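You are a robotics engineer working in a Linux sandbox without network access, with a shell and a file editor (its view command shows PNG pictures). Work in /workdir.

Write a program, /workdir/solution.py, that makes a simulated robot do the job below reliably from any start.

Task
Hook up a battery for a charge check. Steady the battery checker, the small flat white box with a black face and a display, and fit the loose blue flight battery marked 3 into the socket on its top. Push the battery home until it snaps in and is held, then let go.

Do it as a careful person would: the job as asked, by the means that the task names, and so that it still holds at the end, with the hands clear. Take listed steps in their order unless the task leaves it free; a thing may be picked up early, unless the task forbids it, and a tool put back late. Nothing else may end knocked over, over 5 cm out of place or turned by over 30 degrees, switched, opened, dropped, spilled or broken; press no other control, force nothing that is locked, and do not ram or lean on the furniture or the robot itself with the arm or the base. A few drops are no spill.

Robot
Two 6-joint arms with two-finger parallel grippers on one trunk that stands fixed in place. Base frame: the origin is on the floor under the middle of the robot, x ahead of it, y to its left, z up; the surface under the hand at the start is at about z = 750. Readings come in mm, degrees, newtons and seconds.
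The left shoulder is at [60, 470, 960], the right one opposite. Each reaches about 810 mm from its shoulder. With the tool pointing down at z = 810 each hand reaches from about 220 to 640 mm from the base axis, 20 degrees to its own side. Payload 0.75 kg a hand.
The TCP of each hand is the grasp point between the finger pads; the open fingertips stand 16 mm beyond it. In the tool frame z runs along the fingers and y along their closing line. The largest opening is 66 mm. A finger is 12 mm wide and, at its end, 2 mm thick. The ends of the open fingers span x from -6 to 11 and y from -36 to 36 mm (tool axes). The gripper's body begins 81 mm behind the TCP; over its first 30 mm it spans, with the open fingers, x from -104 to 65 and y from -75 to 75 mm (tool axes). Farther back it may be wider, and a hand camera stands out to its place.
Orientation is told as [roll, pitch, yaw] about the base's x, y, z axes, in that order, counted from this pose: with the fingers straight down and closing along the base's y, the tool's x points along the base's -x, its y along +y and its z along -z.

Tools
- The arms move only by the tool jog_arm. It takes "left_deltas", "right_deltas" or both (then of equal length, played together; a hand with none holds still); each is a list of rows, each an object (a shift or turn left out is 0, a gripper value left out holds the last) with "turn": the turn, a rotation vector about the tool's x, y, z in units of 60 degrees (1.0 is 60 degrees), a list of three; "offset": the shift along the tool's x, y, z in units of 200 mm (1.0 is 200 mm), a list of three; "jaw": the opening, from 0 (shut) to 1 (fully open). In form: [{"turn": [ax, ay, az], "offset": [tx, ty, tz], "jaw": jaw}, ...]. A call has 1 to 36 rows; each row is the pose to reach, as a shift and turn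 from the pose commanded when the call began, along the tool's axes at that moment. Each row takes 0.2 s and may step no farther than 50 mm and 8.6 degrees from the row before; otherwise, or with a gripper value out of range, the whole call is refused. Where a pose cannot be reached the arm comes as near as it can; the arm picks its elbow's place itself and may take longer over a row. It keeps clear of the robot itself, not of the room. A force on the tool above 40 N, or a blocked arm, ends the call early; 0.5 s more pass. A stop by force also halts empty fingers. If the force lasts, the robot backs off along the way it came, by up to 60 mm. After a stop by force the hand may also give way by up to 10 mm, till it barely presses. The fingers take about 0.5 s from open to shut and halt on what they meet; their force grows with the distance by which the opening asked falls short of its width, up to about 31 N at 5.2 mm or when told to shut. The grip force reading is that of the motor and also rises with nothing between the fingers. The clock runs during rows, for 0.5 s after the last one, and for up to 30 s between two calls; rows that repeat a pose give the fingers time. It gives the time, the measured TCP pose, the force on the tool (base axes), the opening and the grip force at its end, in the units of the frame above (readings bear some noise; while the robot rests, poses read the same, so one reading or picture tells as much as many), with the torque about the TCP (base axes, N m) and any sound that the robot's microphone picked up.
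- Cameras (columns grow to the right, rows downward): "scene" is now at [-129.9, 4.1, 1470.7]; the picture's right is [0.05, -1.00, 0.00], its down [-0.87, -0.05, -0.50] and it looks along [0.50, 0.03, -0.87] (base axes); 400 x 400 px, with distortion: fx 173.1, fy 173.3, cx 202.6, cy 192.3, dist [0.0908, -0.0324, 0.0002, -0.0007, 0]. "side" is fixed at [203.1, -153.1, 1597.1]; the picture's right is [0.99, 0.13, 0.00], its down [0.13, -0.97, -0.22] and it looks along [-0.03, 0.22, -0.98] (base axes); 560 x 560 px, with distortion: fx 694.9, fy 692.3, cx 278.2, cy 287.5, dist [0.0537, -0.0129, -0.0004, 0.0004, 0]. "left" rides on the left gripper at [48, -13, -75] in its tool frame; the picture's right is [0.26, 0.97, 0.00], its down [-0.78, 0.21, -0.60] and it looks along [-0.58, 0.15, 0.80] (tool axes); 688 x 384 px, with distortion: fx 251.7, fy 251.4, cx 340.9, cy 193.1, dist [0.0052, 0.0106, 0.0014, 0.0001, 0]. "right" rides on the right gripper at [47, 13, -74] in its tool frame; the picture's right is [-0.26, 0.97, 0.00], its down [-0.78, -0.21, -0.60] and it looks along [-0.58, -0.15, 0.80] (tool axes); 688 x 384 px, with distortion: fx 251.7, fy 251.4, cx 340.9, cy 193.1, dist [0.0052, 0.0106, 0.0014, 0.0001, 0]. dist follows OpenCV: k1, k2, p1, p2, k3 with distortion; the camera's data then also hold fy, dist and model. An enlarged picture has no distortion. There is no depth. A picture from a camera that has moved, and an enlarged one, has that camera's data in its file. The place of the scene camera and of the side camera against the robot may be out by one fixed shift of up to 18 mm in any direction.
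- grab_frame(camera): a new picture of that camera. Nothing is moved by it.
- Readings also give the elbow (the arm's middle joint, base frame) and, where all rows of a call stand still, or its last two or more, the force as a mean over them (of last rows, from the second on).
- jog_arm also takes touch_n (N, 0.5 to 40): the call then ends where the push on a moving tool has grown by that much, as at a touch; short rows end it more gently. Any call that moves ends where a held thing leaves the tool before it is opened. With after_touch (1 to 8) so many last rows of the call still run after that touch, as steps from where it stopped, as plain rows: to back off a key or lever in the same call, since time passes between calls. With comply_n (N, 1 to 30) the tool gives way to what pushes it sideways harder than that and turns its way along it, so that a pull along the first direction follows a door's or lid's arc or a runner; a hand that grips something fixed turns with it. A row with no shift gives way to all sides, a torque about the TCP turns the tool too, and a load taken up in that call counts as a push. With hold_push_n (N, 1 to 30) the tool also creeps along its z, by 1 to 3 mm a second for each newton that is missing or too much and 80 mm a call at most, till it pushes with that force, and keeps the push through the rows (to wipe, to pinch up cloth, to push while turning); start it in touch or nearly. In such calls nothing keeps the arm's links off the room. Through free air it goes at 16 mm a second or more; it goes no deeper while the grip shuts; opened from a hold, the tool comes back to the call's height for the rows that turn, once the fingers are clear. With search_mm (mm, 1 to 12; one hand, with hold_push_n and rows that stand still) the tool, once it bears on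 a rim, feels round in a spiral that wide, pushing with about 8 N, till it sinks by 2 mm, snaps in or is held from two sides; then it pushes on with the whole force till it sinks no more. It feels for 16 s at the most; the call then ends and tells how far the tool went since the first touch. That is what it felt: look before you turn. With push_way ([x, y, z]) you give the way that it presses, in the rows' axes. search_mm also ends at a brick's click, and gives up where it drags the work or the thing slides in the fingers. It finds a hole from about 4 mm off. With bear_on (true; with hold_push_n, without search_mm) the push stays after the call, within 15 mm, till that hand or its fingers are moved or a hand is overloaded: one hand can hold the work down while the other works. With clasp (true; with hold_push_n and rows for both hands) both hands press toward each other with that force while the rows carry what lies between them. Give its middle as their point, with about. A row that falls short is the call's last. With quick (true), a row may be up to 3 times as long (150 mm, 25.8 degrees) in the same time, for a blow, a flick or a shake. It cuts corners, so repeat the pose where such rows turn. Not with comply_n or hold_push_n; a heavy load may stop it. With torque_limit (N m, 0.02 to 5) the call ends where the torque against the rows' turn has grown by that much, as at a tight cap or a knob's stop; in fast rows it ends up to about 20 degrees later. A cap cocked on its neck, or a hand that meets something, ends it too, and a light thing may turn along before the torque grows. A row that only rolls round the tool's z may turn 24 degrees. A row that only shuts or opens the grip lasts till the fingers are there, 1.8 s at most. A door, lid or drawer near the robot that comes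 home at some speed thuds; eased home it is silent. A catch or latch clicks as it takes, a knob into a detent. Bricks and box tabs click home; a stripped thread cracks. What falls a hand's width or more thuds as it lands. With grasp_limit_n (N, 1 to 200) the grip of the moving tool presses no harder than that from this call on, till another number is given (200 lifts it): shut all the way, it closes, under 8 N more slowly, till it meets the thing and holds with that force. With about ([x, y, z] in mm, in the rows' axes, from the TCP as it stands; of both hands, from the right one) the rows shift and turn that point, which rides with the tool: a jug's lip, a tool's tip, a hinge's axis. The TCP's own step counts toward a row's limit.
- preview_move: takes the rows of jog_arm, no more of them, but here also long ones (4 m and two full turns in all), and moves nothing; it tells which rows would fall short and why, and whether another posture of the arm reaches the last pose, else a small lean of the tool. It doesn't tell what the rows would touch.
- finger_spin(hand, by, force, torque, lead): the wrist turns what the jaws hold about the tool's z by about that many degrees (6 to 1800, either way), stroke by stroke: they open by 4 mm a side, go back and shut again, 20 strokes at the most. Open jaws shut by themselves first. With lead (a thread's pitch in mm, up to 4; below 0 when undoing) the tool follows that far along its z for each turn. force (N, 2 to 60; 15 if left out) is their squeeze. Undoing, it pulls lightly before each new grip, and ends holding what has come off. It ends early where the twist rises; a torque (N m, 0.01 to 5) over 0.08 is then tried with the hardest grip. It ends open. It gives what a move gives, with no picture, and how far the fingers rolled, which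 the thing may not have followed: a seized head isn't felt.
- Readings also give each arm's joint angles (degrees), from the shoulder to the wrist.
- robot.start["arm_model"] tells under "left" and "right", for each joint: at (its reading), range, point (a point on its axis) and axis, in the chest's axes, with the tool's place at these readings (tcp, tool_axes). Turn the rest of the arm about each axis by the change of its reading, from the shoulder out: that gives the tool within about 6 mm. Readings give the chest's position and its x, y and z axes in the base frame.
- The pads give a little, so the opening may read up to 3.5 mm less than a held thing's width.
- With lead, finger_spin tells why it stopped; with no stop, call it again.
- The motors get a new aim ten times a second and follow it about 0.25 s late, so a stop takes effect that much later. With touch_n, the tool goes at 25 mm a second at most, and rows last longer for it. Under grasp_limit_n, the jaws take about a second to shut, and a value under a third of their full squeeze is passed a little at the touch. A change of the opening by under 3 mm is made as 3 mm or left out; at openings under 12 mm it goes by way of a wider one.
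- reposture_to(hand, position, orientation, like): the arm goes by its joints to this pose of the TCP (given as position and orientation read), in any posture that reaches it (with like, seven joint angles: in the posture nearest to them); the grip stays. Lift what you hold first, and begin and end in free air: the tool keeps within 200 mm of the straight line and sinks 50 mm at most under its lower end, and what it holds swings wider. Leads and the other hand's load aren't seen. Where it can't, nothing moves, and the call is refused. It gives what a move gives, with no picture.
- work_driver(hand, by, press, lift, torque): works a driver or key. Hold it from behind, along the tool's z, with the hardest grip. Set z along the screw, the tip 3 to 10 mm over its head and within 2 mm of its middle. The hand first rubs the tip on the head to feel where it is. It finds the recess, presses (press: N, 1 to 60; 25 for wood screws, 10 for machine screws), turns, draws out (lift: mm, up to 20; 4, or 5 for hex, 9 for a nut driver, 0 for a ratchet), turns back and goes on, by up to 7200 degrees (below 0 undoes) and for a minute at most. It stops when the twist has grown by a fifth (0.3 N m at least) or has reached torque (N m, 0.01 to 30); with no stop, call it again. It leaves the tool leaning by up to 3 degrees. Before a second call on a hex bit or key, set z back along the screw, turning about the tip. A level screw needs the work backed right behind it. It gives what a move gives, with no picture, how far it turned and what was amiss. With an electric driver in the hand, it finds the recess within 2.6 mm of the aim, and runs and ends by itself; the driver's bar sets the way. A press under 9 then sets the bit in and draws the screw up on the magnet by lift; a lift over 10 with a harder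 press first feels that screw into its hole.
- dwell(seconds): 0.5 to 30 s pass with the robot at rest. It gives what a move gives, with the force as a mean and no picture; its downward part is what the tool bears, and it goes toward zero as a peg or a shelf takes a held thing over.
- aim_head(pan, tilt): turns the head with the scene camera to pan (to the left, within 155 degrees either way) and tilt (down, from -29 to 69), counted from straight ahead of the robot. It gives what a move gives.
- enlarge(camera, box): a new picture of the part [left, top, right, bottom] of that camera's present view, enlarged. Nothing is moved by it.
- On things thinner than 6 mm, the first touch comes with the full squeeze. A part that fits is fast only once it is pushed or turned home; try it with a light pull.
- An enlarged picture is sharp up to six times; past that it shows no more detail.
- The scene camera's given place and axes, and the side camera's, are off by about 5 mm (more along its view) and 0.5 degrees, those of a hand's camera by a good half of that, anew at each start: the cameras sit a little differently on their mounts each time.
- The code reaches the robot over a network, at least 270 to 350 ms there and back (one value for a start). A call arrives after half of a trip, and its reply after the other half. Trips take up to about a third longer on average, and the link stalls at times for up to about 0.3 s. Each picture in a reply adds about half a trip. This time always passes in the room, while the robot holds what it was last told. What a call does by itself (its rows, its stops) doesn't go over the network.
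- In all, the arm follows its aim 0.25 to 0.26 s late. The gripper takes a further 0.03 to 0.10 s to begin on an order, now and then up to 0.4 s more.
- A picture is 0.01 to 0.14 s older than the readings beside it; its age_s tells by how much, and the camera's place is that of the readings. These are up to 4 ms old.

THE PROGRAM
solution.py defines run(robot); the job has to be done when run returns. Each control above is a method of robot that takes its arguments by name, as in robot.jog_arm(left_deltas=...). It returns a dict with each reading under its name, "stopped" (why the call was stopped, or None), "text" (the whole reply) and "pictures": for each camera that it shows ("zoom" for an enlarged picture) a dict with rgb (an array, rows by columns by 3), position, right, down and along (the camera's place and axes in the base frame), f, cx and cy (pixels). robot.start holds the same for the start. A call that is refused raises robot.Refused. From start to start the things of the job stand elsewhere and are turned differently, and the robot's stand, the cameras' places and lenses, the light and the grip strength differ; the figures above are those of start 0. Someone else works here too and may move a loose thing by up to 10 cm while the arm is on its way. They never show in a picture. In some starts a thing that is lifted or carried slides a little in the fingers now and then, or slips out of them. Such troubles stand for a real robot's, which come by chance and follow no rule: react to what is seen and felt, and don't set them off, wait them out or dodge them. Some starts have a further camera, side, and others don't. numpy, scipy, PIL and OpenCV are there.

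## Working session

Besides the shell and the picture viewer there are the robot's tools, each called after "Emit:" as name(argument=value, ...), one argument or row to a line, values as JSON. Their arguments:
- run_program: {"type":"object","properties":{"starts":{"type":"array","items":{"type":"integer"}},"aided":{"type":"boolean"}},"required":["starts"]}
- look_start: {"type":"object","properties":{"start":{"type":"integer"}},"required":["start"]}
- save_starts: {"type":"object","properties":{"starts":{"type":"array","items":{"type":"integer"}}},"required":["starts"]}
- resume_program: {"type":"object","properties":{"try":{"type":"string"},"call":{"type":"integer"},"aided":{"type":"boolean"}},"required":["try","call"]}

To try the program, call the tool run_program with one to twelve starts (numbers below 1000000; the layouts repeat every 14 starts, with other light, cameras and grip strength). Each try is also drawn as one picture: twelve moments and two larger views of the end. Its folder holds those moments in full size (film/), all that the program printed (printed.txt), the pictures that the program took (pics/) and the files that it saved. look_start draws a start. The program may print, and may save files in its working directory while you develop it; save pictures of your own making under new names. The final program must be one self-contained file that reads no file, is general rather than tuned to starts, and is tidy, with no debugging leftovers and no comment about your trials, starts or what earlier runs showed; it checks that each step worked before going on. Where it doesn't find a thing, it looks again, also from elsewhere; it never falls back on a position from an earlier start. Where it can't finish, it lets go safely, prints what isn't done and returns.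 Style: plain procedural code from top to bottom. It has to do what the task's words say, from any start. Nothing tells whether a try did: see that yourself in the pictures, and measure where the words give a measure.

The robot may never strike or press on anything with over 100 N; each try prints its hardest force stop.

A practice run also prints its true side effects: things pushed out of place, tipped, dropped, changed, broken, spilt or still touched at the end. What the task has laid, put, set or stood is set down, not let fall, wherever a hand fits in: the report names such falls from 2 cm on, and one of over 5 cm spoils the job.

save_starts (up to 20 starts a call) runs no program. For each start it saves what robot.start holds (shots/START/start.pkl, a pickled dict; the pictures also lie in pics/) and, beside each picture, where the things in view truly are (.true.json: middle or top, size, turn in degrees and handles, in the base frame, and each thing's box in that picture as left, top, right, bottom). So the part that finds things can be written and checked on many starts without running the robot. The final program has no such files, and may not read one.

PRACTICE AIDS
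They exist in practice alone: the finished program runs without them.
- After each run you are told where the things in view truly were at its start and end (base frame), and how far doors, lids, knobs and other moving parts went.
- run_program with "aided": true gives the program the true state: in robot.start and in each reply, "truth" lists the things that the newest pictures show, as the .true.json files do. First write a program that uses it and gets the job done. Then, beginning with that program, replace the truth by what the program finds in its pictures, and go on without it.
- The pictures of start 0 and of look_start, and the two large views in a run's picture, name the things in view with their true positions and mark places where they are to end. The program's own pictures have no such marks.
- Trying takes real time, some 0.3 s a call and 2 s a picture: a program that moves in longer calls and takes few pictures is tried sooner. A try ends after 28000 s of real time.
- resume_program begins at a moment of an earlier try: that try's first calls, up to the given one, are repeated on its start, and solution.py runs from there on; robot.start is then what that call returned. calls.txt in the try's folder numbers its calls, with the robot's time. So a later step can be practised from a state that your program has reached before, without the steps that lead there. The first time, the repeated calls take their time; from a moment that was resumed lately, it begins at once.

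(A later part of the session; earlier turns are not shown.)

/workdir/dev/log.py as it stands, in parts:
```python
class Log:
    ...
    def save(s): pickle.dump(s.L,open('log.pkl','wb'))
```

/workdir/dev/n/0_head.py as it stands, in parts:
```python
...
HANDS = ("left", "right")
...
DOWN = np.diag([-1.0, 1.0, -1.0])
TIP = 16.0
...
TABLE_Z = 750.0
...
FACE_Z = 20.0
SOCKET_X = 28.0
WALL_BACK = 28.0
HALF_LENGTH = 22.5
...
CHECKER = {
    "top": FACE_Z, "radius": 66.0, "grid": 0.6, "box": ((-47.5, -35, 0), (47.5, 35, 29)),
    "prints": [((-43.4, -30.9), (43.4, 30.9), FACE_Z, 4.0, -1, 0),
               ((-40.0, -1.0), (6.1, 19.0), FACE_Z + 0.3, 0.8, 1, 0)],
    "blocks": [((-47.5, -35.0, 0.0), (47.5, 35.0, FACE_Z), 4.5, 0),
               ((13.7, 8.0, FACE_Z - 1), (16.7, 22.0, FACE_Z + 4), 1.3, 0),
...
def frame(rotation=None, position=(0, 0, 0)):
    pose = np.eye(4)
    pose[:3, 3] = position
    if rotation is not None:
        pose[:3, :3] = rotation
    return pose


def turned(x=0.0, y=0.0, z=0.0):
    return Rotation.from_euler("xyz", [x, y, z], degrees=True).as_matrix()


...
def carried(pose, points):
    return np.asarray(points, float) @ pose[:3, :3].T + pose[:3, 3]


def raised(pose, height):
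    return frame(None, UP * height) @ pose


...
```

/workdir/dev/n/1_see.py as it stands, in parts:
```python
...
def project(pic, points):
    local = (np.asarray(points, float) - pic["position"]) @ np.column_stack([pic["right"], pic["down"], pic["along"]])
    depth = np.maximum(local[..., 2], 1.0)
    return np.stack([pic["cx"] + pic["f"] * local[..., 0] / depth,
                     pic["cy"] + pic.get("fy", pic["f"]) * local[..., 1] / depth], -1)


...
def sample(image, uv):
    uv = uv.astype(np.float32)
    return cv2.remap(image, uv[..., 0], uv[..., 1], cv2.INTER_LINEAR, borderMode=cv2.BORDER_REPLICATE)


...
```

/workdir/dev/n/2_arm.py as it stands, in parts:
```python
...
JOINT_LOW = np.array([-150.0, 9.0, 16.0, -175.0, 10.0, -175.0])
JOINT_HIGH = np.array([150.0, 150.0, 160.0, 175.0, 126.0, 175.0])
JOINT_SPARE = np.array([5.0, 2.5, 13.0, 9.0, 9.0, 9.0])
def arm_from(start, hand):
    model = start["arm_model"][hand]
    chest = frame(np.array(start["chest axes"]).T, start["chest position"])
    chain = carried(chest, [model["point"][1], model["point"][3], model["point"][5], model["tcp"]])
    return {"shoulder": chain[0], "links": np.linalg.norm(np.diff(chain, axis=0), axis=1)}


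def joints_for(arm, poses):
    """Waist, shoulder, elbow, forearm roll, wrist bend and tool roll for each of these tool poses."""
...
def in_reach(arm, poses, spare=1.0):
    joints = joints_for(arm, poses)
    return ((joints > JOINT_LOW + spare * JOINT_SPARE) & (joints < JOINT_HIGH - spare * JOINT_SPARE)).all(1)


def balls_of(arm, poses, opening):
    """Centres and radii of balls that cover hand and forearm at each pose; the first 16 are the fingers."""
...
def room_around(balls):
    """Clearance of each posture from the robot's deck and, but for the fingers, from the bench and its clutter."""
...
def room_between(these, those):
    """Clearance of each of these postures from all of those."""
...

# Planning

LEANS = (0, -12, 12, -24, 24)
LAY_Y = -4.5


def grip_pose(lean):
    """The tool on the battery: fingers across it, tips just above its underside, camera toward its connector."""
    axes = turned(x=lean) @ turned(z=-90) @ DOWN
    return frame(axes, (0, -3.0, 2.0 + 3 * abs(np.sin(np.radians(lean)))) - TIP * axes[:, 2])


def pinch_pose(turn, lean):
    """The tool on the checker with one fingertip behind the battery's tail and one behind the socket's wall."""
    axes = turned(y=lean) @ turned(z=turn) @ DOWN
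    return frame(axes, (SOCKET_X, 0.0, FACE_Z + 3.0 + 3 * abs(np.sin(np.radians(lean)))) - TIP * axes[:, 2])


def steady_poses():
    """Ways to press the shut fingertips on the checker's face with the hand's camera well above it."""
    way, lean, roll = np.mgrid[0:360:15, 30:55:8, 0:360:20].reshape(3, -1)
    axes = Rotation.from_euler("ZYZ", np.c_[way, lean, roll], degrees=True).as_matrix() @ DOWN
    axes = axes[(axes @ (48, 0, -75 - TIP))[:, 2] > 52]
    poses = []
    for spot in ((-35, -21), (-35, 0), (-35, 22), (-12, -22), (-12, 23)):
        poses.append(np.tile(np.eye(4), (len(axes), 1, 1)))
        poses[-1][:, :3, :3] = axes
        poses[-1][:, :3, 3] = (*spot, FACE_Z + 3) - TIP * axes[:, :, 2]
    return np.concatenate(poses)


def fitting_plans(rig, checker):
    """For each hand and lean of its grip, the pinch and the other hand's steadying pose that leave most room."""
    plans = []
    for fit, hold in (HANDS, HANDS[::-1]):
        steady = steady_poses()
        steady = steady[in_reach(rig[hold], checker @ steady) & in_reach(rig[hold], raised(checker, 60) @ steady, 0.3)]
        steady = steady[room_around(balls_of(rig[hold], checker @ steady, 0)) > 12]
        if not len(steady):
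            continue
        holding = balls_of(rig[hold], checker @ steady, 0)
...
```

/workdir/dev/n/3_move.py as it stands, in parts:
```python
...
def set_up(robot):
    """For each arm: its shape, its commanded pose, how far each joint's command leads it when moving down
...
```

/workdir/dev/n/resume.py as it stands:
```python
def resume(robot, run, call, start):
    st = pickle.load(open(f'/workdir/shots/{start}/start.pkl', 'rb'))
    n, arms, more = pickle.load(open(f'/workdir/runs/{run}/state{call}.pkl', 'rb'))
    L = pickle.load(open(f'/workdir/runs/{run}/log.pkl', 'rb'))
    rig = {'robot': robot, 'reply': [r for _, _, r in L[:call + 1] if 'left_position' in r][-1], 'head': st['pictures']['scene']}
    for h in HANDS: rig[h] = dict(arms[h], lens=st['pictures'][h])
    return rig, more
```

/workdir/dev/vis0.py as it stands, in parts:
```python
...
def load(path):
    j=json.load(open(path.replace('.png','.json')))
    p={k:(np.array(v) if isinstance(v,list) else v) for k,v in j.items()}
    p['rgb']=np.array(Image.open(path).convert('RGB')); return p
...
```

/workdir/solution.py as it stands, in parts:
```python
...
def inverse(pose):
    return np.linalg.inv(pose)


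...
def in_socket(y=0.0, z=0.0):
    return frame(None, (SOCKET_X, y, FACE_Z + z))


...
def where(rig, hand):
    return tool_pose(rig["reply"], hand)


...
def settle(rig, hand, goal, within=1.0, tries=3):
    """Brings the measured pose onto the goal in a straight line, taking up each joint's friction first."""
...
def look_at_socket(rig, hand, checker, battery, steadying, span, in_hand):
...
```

View /workdir/dev/a.png

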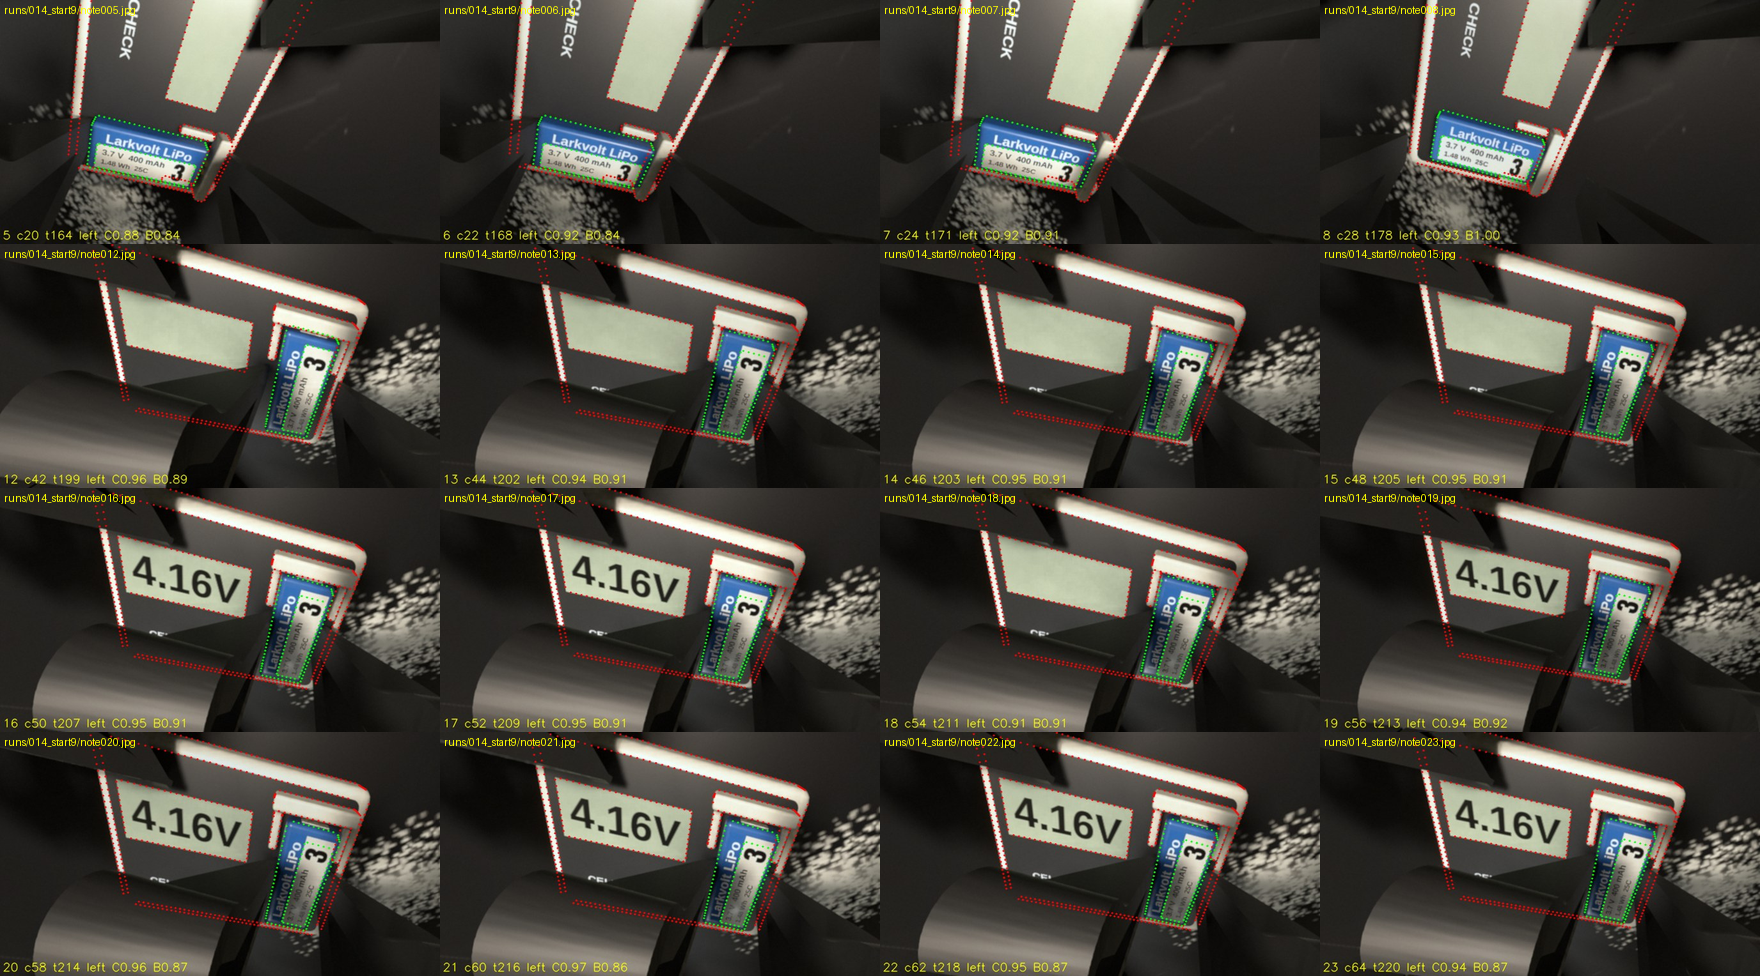

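```bash
cd /workdir; cat > dev/n/x5.py <<'EOF'
def run(robot):
    rig, m = resume(robot, '010_start9', 60, 9)
    C, B, st, plan, held = (m[k] for k in ('C', 'B', 'st', 'plan', 'held')); fit, hold = plan['fit'], plan['hold']
    settle(rig, fit, C @ in_socket(-8, 3.0) @ inverse(held), 0.6, 2)
    C, B = look_at_socket(rig, fit, C, where(rig, fit) @ held, st, 3, True)
    for y, z in ((-6, 2.8), (-4.5, 2.6), (-3, 2.4), (-2, 2.2), (-1, 2.0), (0, 2.0), (1, 2.0), (1, 0), (1, -2)):
        settle(rig, fit, C @ in_socket(y, z) @ inverse(held), 0.3, 1)
        print(y, z, np.array(rig['reply'][fit+'_force']) @ C[:3, :3])
        C, B = look_at_socket(rig, fit, C, where(rig, fit) @ held, st, 3, True)
EOF
cat dev/n/[0-4]*.py dev/n/resume.py dev/n/x5.py dev/n/hooks.py > solution.py
```

```text
(no output)
```

Emit:
resume_program(
  try="010_start9",
  call=60,
)

```text
start 9: the program ran to its end; ended at 151 s after 21 calls; force stops 0; side effects: checker is still touched; pack is still touched; picture: runs/015_start9/film.png
truly, at the start (base frame, mm): battery checker middle [367.0, -2.0, 764.0], turned 56.0 degrees; white remote elevator stick middle [515.0, 230.0, 803.0], turned to 0.0 degrees (shut 0.0, open 22.0); white remote flight mode switch middle [490.0, 276.0, 787.0], slid to 4.0 (shut 0.0, open 8.0); white remote aileron gimbal middle [515.0, 230.0, 786.0], turned to 0.0 degrees (shut -22.0, open 22.0); number 3 flight battery middle [300.0, 100.0, 754.0], turned -90.0 degrees; white remote power button middle [508.0, 276.0, 786.0], slid to -0.0 (shut 0.0, open 1.0); white remote throttle stick middle [502.0, 319.0, 802.0], turned to -0.0 degrees (shut 0.0, open 32.0); remote control middle [488.0, 274.0, 768.0], turned -85.0 degrees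; white remote rudder gimbal middle [508.0, 320.0, 786.0], turned to 0.0 degrees (shut -22.0, open 22.0); bench scale tare button middle [474.0, -155.0, 769.0], slid to -0.0 (shut 0.0, open 2.0); starboard sport plane propeller middle [717.0, 178.0, 796.0], turned to -0.0 degrees (shut 0.0, open 360.0); bench scale middle [560.0, -100.0, 759.0], turned -90.0 degrees; port sport plane propeller middle [711.0, 50.0, 796.0], turned to -0.0 degrees (shut 0.0, open 360.0)
truly, at the end (base frame, mm): battery checker middle [417.0, 39.0, 764.0], turned 56.0 degrees; number 3 flight battery middle [435.0, 62.0, 775.0], turned 56.0 degrees; bench scale middle [560.0, -100.0, 759.0], turned -90.0 degrees; bench scale tare button middle [474.0, -155.0, 769.0], slid to -0.0 (shut 0.0, open 2.0); remote control middle [488.0, 274.0, 768.0], turned -85.0 degrees; balsa offcut middle [689.0, -44.0, 753.0], turned -98.0 degrees; starboard sport plane propeller middle [717.0, 178.0, 796.0], turned to -0.0 degrees (shut 0.0, open 360.0); thrust stand knob middle [759.0, -47.0, 784.0], turned to 0.0 degrees (shut 0.0, open 180.0); sport plane middle [749.0, 113.0, 800.0], turned 88.0 degrees; balsa sheet middle [540.0, -330.0, 753.0], turned -96.0 degrees; thrust stand middle [800.0, -105.0, 767.0], turned -90.0 degrees; test propeller middle [827.0, -70.0, 834.0], turned to -0.0 degrees (shut 0.0, open 360.0); motor post middle [845.0, -70.0, 813.0], slid to 0.0 (shut 0.0, open 3.0); number 5 flight battery middle [808.0, -163.0, 781.0], turned -90.0 degrees; battery charger middle [790.0, 310.0, 771.0], turned -90.0 degrees
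truly, parts that move: white remote elevator stick turns from 0 (shut) to 22 (open) degrees: 0 at the start, 0 to 0 on the way, 0 at the end; white remote flight mode switch slides from 0 (shut) to 8 (open) mm: 4 at the start, 4 to 4 on the way, 4 at the end; white remote aileron gimbal turns from -22 (shut) to 22 (open) degrees: 0 at the start, 0 to 0 on the way, 0 at the end; white remote power button slides from 0 (shut) to 1 (open) mm: -0 at the start, -0 to -0 on the way, -0 at the end; white remote throttle stick turns from 0 (shut) to 32 (open) degrees: -0 at the start, -0 to -0 on the way, -0 at the end; white remote rudder gimbal turns from -22 (shut) to 22 (open) degrees: 0 at the start, 0 to 0 on the way, 0 at the end; bench scale tare button slides from 0 (shut) to 2 (open) mm: -0 at the start, -0 to -0 on the way, -0 at the end; starboard sport plane propeller turns from 0 (shut) to 360 (open) degrees: -0 at the start, -0 to -0 on the way, -0 at the end
0 c3 t132 left B0.89 C0.98 C [420.6  41.  747.7] 52.1 rel [-0.3 -7.3  0.7] [ 0.6  0.  -0. ] tip [ -1.1 -11.8  11.4]
-6 2.8 [ -4.7 -27.6  -1.6]
1 c5 t134 left B0.92 C0.98 C [420.7  41.4 747.5] 52.1 rel [ 0.  -6.1  0.2] [ 0.2  0.1 -0. ] tip [ -0.9 -10.5  10.7]
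-4.5 2.6 [ -4.4 -27.9  -3.5]
2 c7 t136 left B0.89 C0.98 C [420.8  41.3 747.2] 52.1 rel [ 0.5 -3.7  0.1] [-0.  -0.2 -0. ] tip [-0.8 -8.  11.2]
-3 2.4 [ -4.3 -25.   -5.4]
3 c9 t138 left B0.89 C0.98 C [421.   41.3 747.3] 52.1 rel [ 0.4 -3.5  0.6] [ 0.  -0.1 -0. ] tip [-0.8 -7.7 11.6]
-2 2.2 [ -4.  -25.7  -3.2]
4 c11 t140 left B0.88 C0.98 C [420.9  41.4 747.5] 52.1 rel [ 0.3 -1.8  2.4] [-0.2 -0.5 -0. ] tip [-0.9 -6.  13.3]
-1 2.0 [ -3.1 -24.6  -4.3]
5 c13 t142 left B0.85 C0.97 C [420.7  41.5 747.6] 52.1 rel [-0.2 -1.3  1.6] [ 0.1 -0.1  0.1] tip [-1.3 -5.8 12.5]
0 2.0 [ -3.3 -26.3  -5.8]
6 c15 t144 left B0.81 C0.98 C [420.1  42.9 747.5] 53.6 rel [-0.2 -1.   2.2] [ 0.6 -0.3 -1.6] tip [-1.4 -5.1 13.3]
1 2.0 [ -4.4 -27.5  -4.8]
7 c17 t146 left B0.81 C0.98 C [419.9  43.2 747.2] 53.8 rel [-0.1 -1.   1.8] [ 0.2 -0.2 -0.3] tip [-1.3 -5.1 13.2]
1 0 [ -2.3 -16.1   6.9]
8 c19 t148 left B0.81 C0.98 C [420.   43.2 747.5] 53.9 rel [-0.1 -1.2  1.3] [-0.  -0.2 -0. ] tip [-1.6 -5.3 12.4]
   ! 20 ['heard: snap']
1 -2 [ -3.8 -21.8   9.4]
9 c21 t150 left B0.86 C0.97 C [419.5  43.8 747.3] 54.6 rel [ 0.1 -1.7  0.3] [-0.1 -0.2 -0.2] tip [-1.3 -5.3 11.4]
cpu 2
```

```bash
cd /workdir; python3 - <<'EOF'
from PIL import Image
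ims=[Image.open(f) for f in ('runs/014_start9/note012.jpg','runs/014_start9/note015.jpg','runs/014_start9/note022.jpg','runs/010_start9/note010.jpg')]
print([i.size for i in ims])
W=sum(i.size[0] for i in ims[:2]); H=ims[0].size[1]+ims[2].size[1]
o=Image.new('RGB',(W,H))
for k,i in enumerate(ims): o.paste(i,((k%2)*ims[0].size[0],(k//2)*ims[0].size[1]))
o.save('dev/a.png')
EOF
```

```text
[(688, 382), (688, 382), (688, 382), (688, 382)]
```

View /workdir/dev/a.png

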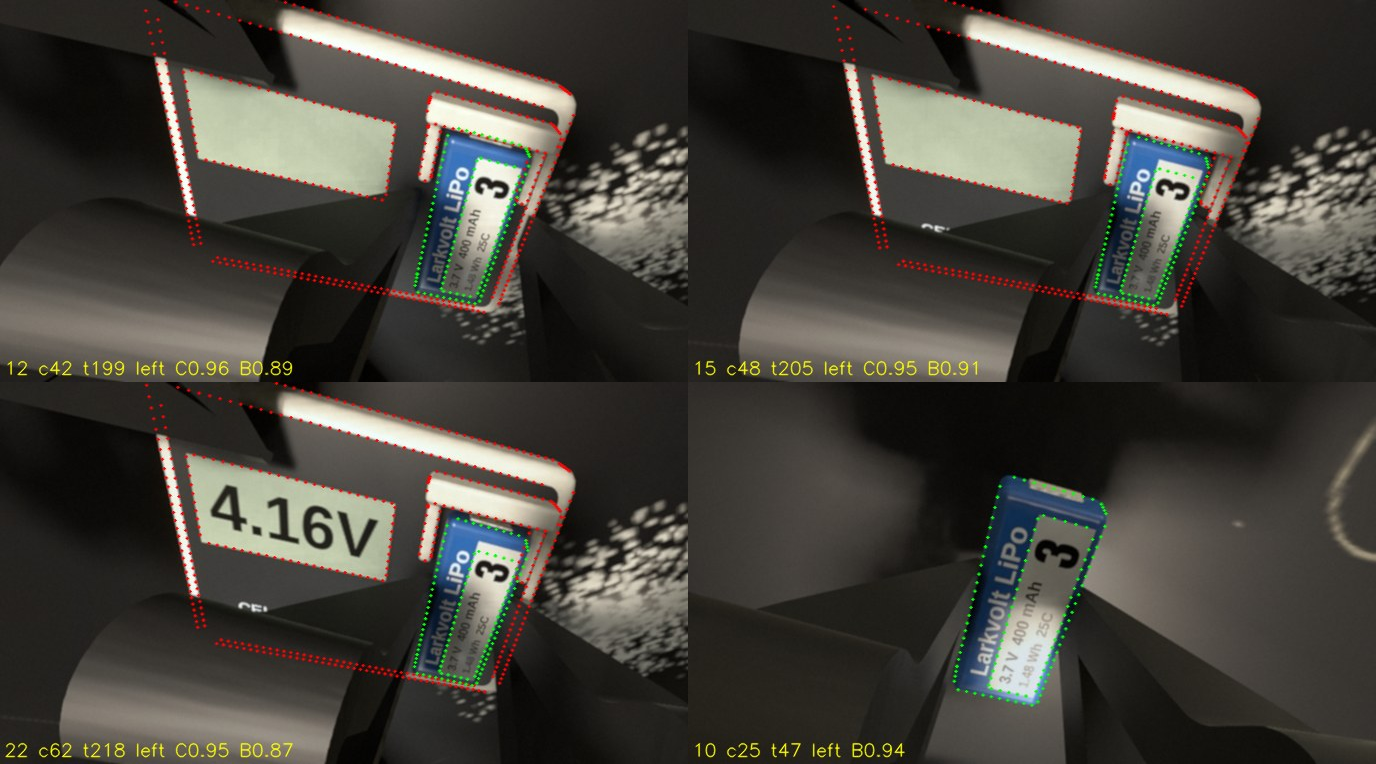

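```bash
cd /workdir; cat dev/t8.py; python3 - <<'EOF'
import pickle,sys
sys.path.insert(0,'dev')
src=''.join(open(f'dev/n/{f}').read() for f in ('0_head.py','1_see.py','2_arm.py','3_move.py'))
exec(src)
st=pickle.load(open('shots/0/start.pkl','rb'))
for h in HANDS: print(arm_from(st,h))
print(st.keys())
print(st['arm_model']['left'])
EOF
```

```text
import sys,pickle,time
exec(open('dev/n/0_head.py').read()); exec(open('dev/n/2_arm.py').read())
st=pickle.load(open('shots/0/start.pkl','rb')); rig={h:arm_from(st,h) for h in HANDS}
SP=steady_poses()
def table(checker):
    out={}
    for fit,hold in (HANDS,HANDS[::-1]):
        steady=SP[in_reach(rig[hold], checker @ SP) & in_reach(rig[hold], raised(checker, 60) @ SP, 0.3)]
        if len(steady): steady = steady[room_around(balls_of(rig[hold], checker @ steady, 0)) > 12]
        if not len(steady): continue
        holding = balls_of(rig[hold], checker @ steady, 0)
        for turn in (0,180):
            for lean in (0,12,24,36,-12,-24,-36):
                P=np.array([checker@pinch_pose(turn,lean),raised(checker,25)@pinch_pose(turn,lean)])
                if not in_reach(rig[fit],P).all(): continue
                f=balls_of(rig[fit],P,66); r=np.minimum(room_between(holding,f),room_around(f).min()+5).max()
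                out[fit[0],turn,lean]=r
    return out
if __name__=='__main__':
  Ls=[(250,-112,119),(314,24,177),(292,-45,5),(284,-10,76),(276,-23,129),(277,-29,-74),(285,-45,-21),(380,-37,178),(264,-70,50),(367,-2,56),(349,19,-152),(370,-35,158),(299,-69,161),(272,-91,132),(285,-176,118),(343,-120,-23),(248,-69,77),(269,-95,-73)]
  for x,y,yaw in Ls:
    o=table(frame(turned(z=yaw),[x,y,750])); print(x,y,yaw,' '.join(f'{k[0]}{k[1]}/{k[2]}:{v:.0f}' for k,v in o.items() if v>12))
{'shoulder': array([ 60.094, 469.988, 960.   ]), 'links': array([305.89392063, 299.96973766, 199.71447118])}
{'shoulder': array([  59.906, -470.012,  960.   ]), 'links': array([305.80304208, 300.00205599, 199.71301911])}
dict_keys(['stopped', 'text', 'time', 'left_position', 'left_orientation', 'left_force', 'left_moment', 'left_width', 'left_grip_force', 'left_joint angles', 'left_elbow', 'right_position', 'right_orientation', 'right_force', 'right_moment', 'right_width', 'right_grip_force', 'right_joint angles', 'right_elbow', 'chest position', 'chest axes', 'head pan, tilt', 'pictures', 'arm_model'])
{'at': [42.1, 13.96, 0.0, 85.08, -0.01, 81.66, 42.0], 'range': [[-175.0, 175.0], [-104.0, 70.0], [0.0, 0.0], [2.0, 178.0], [-175.0, 175.0], [-105.0, 126.0], [-175.0, 175.0]], 'point': [[60.0, 470.0, -48.0], [60.0, 470.0, 0.0], [60.0, 470.0, 0.0], [156.6, 382.7, 276.8], [303.1, 250.3, 245.3], [376.4, 184.1, 229.6], [375.4, 185.0, 124.9]], 'axis': [[0.0, 0.0, -1.0], [0.6704, 0.742, 0.0], [0.0, 0.0, 0.0], [0.6704, 0.742, 0.0], [-0.7327, 0.6621, 0.1572], [0.6705, 0.7419, 0.0001], [0.0091, -0.0084, 0.9999]], 'slides': [False, False, False, False, False, False, False], 'tcp': [374.7, 185.8, 29.9], 'tool_axes': [[-1.0, 0.001, 0.0083], [0.0011, 1.0, 0.0083], [-0.0083, 0.0084, -0.9999]]}
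```

```bash
cd /workdir; python3 - <<'EOF'
s=open('dev/n/2_arm.py').read()
head=s[:s.index('# Planning')]
new='''# Planning

GRIPS = [(turn, lean) for turn in (-90, 90) for lean in (0, -12, 12, -24, 24)]


def grip_pose(grip):
    """The tool on the battery, with the fingers across it and their tips just above its underside."""
    turn, lean = grip
    axes = turned(x=lean) @ turned(z=turn) @ DOWN
    return frame(axes, (0, -3.0, 2.0 + 3 * abs(np.sin(np.radians(lean)))) - TIP * axes[:, 2])


def steady_poses():
    """Ways to press the shut fingertips on the checker's face with the hand's camera well above it."""
    way, lean, roll = np.mgrid[0:360:15, 22:55:8, 0:360:20].reshape(3, -1)
    axes = Rotation.from_euler("ZYZ", np.c_[way, lean, roll], degrees=True).as_matrix() @ DOWN
    axes = axes[(axes @ (48, 0, -75 - TIP))[:, 2] > 52]
    poses = []
    for spot in ((-34, -20), (-34, 23), (-12, -20), (-12, 23)):
        poses.append(np.tile(np.eye(4), (len(axes), 1, 1)))
        poses[-1][:, :3, :3] = axes
        poses[-1][:, :3, 3] = (*spot, FACE_Z + 3) - TIP * axes[:, :, 2]
    return np.concatenate(poses)


def room_at(rig, hand, pose, height):
    """Clearance of a hand on its way down to a pose; below zero where it cannot get there."""
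    poses = np.array([pose, raised(pose, height)])
    return room_around(balls_of(rig[hand], poses, 30)).min() if in_reach(rig[hand], poses).all() else -np.inf


def fitting_plans(rig, checker):
    """For each hand and grip on the battery, the other hand's steadying pose that leaves most room."""
    plans, display = [], carried(checker, (-12, 9, FACE_Z))
    for fit, hold in (HANDS, HANDS[::-1]):
        steady = steady_poses()
        steady = steady[in_reach(rig[hold], checker @ steady) & in_reach(rig[hold], raised(checker, 60) @ steady, 0.3)]
        if not len(steady):
            continue
        holding = balls_of(rig[hold], checker @ steady, 0)
        own_room = room_around(holding)
        for grip in GRIPS:
            tool = checker @ in_socket(SEAT_Y) @ grip_pose(grip)
            fit_room = room_at(rig, fit, tool, 30)
            if fit_room < 0:
                continue
            fitting = balls_of(rig[fit], [tool, raised(tool, 35)], 30)
            room = np.minimum(room_between(holding, fitting), np.minimum(own_room, min(fit_room + 10, 40)))
            sight = np.linspace(display, (tool @ rig[fit]["mount"])[:3, 3], 12)
            view = room_between(holding, (sight[None], np.zeros(len(sight))))
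            merit = room + np.minimum(own_room, 35) / 3 + np.minimum(view, 15) / 2 + 3 * steady[:, 2, 0] - abs(grip[1]) / 4
            best = merit.argmax()
            if room[best] > 0:
                plans.append({"fit": fit, "grip": grip, "steady": steady[best], "merit": merit[best], "room": room[best], "view": view[best]})
    return plans


def resting_place(rig, checker, grips):
    """A free place on the bench at which the battery can be held in each of these ways, given as (hand, grip)."""
    places = np.array([frame(turned(z=yaw), (x, y, TABLE_Z)) for x in range(250, 411, 20)
                       for y in range(-200, 201, 20) for yaw in range(0, 360, 15)])
    outside = np.abs((places[:, :3, 3] - checker[:3, 3]) @ checker[:3, :2]) - CHECKER["box"][1][:2]
    merit = np.minimum(np.linalg.norm(np.maximum(outside, 0), axis=1) - 55, 25)
    for hand, grip in grips:
        for height in (0, 60):
            poses = raised(np.eye(4), height) @ places @ grip_pose(grip)
            joints = joints_for(rig[hand], poses)
            spare = (np.minimum(joints - JOINT_LOW, JOINT_HIGH - joints) / JOINT_SPARE).min(1)
            merit = np.minimum(merit, np.minimum(20 * (spare - 0.8), room_around(balls_of(rig[hand], poses, 30))))
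    best = (merit - np.abs(places[:, 1, 3]) / 50).argmax()
    return places[best] if merit[best] > 0 else None


'''
open('dev/n/2_arm.py','w').write(head+new)
s=open('dev/n/0_head.py').read()
s=s.replace("SOCKET_X = 28.0\n","SOCKET_X, SEAT_Y = 28.0, -2.0\n")
open('dev/n/0_head.py','w').write(s)
EOF
cat > dev/t9.py <<'EOF'
import sys,pickle,time
exec(''.join(open(f'dev/n/{f}').read() for f in ('0_head.py','1_see.py','2_arm.py','3_move.py')))
class R: start=pickle.load(open('shots/0/start.pkl','rb'))
rig=set_up(R)
Ls=[(250,-112,119),(314,24,177),(292,-45,5),(284,-10,76),(276,-23,129),(277,-29,-74),(285,-45,-21),(380,-37,178),(264,-70,50),(367,-2,56),(349,19,-152),(370,-35,158),(299,-69,161),(272,-91,132),(285,-176,118),(343,-120,-23),(248,-69,77),(269,-95,-73),(419,37,53)]
if __name__=='__main__':
  for x,y,yaw in Ls:
    t=time.time(); C=frame(turned(z=yaw),[x,y,750]); P=fitting_plans(rig,C)
    print(x,y,yaw,f'{time.time()-t:.1f}s',' '.join(f"{p['fit'][0]}{p['grip'][0]}/{p['grip'][1]}:{p['room']:.0f},{p['view']:.0f}" for p in sorted(P,key=lambda p:-p['merit'])[:9]))
EOF
python3 dev/t9.py
```

```text
250 -112 119 4.1s l-90/24:36,24 l90/24:36,24 l-90/12:21,23 l90/12:21,23 r-90/-12:15,32 r90/-12:8,22 r-90/0:1,27
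314 24 177 5.5s l-90/24:40,23 l90/24:40,23 l-90/12:35,24 l90/12:35,24 r90/-24:35,33 r-90/-24:35,34 r90/-12:25,32 r-90/-12:25,34 l-90/0:19,23
292 -45 5 6.6s r90/24:28,12 r-90/24:28,12 l-90/-24:25,33 l90/-24:23,33 l-90/-12:19,33 r90/12:18,21 r-90/12:18,22 l90/-12:17,33 l-90/0:9,33
284 -10 76 7.7s l90/-12:32,34 l-90/-12:32,34 l-90/0:22,33 l90/0:22,33 l-90/-24:22,34 l-90/12:22,34 l90/12:22,32 l90/24:18,31 l-90/24:18,33
276 -23 129 5.9s l-90/24:40,24 l90/24:40,24 l-90/12:31,24 l90/12:31,24 l90/0:23,24 l-90/0:23,24 l90/-12:28,34 l-90/-12:24,34 r-90/-12:18,34
277 -29 -74 6.0s r-90/12:34,24 r-90/0:27,24 r90/0:27,24 r90/12:29,24 r-90/-12:21,24 r90/-12:21,24 r-90/-24:19,24 r90/-24:19,24 l90/12:5,19
285 -45 -21 3.8s r90/12:22,22 r90/0:15,23 l-90/-24:17,27 l-90/-12:10,27 r90/-12:10,23 l90/-24:13,25 r90/-24:3,20
380 -37 178 3.9s l-90/24:38,23 l90/24:37,23 r-90/-24:31,34 l-90/12:26,23 r90/-24:28,33 l90/12:26,24 r-90/-12:22,34 l-90/0:13,23 l90/0:13,24
264 -70 50 5.4s l-90/-12:30,34 l90/-12:25,33 l-90/-24:25,34 l-90/0:22,35 l90/0:22,33 r90/24:9,11 r-90/24:3,11
367 -2 56 2.5s l90/-24:37,34 l-90/-24:37,34 l-90/-12:31,34 l90/-12:31,34 l-90/0:22,32 l90/0:22,32
349 19 -152 4.2s r-90/-24:37,34 r90/-24:37,34 l90/24:31,23 r90/-12:25,32 r-90/-12:25,34 r90/0:22,31 r-90/0:17,34 l90/12:21,23 r90/12:15,28
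370 -35 158 3.2s l-90/24:40,23 l90/24:40,23 l-90/12:34,23 l90/12:31,24 r-90/-24:26,34 l-90/0:19,23 l90/0:18,24 r90/-24:25,33 r-90/-12:15,34
299 -69 161 4.2s l-90/12:39,24 l-90/24:40,23 l90/24:40,23 l90/12:36,24 l-90/0:22,23 l90/0:22,24 r-90/-12:25,34 r-90/0:16,34 r-90/12:2,34
272 -91 132 5.4s l-90/24:40,24 l90/24:40,24 l-90/12:31,24 l90/12:31,24 l-90/0:23,24 l90/0:23,24 r-90/-12:14,33 r90/-12:15,28 r-90/0:9,33
285 -176 118 0.4s 
343 -120 -23 1.8s r-90/24:40,23 r90/24:40,23 r-90/12:34,23 r90/12:26,24 r-90/0:22,24 r90/0:21,24 r-90/-12:21,24 r90/-12:18,24 r-90/-24:9,24
248 -69 77 6.1s l90/-12:32,34 l-90/0:22,34 l90/0:22,33 l-90/-12:18,34 l90/12:19,32 l-90/12:19,35 r-90/-12:1,26
269 -95 -73 2.5s r-90/12:34,24 r-90/0:27,24 r90/0:27,24 r90/12:24,24 r-90/-12:21,24 r90/-12:21,24 r-90/-24:19,24 r90/-24:19,24
419 37 53 1.1s l-90/-24:36,34 l90/-24:36,34 l-90/0:27,24 l-90/-12:28,34
```

```bash
cd /workdir; python3 - <<'EOF'
s=open('dev/n/2_arm.py').read()
s=s.replace("for lean in (0, -12, 12, -24, 24)]","for lean in (0, -12, 12, -24, 24, -34, 34)]")
s=s.replace("for spot in ((-34, -20), (-34, 23), (-12, -20), (-12, 23)):","for spot in ((-34, -20), (-34, 23), (-12, -20), (-12, 23), (4, -24), (2, 25)):")
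s=s.replace("np.minimum(own_room, min(fit_room + 10, 40))","np.minimum(own_room + 10, min(fit_room + 10, 40))")
open('dev/n/2_arm.py','w').write(s)
EOF
cat > dev/t10.py <<'EOF'
import sys; sys.argv=sys.argv; __name__='x'
exec(open('dev/t9.py').read())
rng=np.random.default_rng(int(sys.argv[1]))
cases=[(285,-176,118)]
for x,y,yaw in Ls[:14]:
    for k in range(3):
        a=rng.uniform(0,2*np.pi); d=rng.uniform(60,100)
        if x+d*np.cos(a)>215: cases.append((round(x+d*np.cos(a)),round(y+d*np.sin(a)),yaw))
for x,y,yaw in cases:
    C=frame(turned(z=yaw),[x,y,750]); P=fitting_plans(rig,C)
    if not P or max(p['room'] for p in P)<20:
        print(x,y,yaw,' '.join(f"{p['fit'][0]}{p['grip'][0]}/{p['grip'][1]}:{p['room']:.0f},{p['view']:.0f}" for p in sorted(P,key=lambda p:-p['merit'])[:5]))
print(len(cases))
EOF
export OMP_NUM_THREADS=1; (python3 dev/t10.py 1 > /tmp/a1 & python3 dev/t10.py 2 > /tmp/a2; wait); cat /tmp/a1 /tmp/a2
```

```text
285 -176 118 r-90/-12:9,34 r90/-12:6,25
256 5 177 l-90/0:16,23 l90/0:16,24 l-90/12:16,23 l90/12:16,23 r90/0:13,31
227 -154 50 r90/34:10,19 r90/24:7,19 r-90/34:6,17 r-90/24:1,16
247 -102 161 l-90/24:15,24 l90/24:15,24 l-90/12:12,24 l90/12:12,24 l-90/34:16,21
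316 -176 132 r-90/-12:12,35 r90/-12:6,25
280 -159 132 r-90/-12:11,32 r90/-12:11,27 r-90/0:0,27
37
285 -176 118 r-90/-12:9,34 r90/-12:6,25
275 -171 119 r-90/-12:9,34 r90/-12:6,25 r90/34:1,19
253 -1 177 l-90/0:13,24 l90/0:13,24 r90/0:13,31 r-90/0:13,34 l-90/12:13,23
241 -145 50 r90/34:14,19 r-90/34:10,17 r90/24:7,19
240 -123 161 l-90/34:11,21 l90/34:11,24
241 -167 132 r-90/0:2,35
354 -131 132 r-90/-12:9,34 r-90/34:19,17 r90/-12:7,26 r-90/0:2,27 r-90/24:2,16
39
```

```bash
cd /workdir; ls shots/0 shots/0/pics | head -20; python3 - <<'EOF'
import pickle,cv2,numpy as np
exec(''.join(open(f'dev/n/{f}').read() for f in ('0_head.py','1_see.py')))
outs=[]
for s in (0,5,8):
    st=pickle.load(open(f'shots/{s}/start.pkl','rb'))
    pic=st['pictures'].get('side') or st['pictures']['scene']
    xs,ys=np.meshgrid(np.arange(700,150,-1.0),np.arange(450,-450,-1.0),indexing='ij')
    uv=project(pic,np.stack([xs,ys,np.full_like(xs,750)],-1))
    im=sample(pic['rgb'],uv)
    for y in range(-400,401,100): cv2.putText(im,str(y),(450-y-10,545),0,.4,(255,255,0))
    for x in range(200,701,100): cv2.putText(im,str(x),(0,700-x),0,.4,(255,255,0))
    outs.append(im)
from PIL import Image
Image.fromarray(np.hstack(outs[:2])).save('dev/a.png')
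EOF
```

```text
shots/0:
pics
start.pkl

shots/0/pics:
000_left.json
000_left.png
000_left.true.json
000_right.json
000_right.png
000_right.true.json
000_scene.json
000_scene.png
000_scene.true.json
000_side.json
000_side.png
000_side.true.json
```

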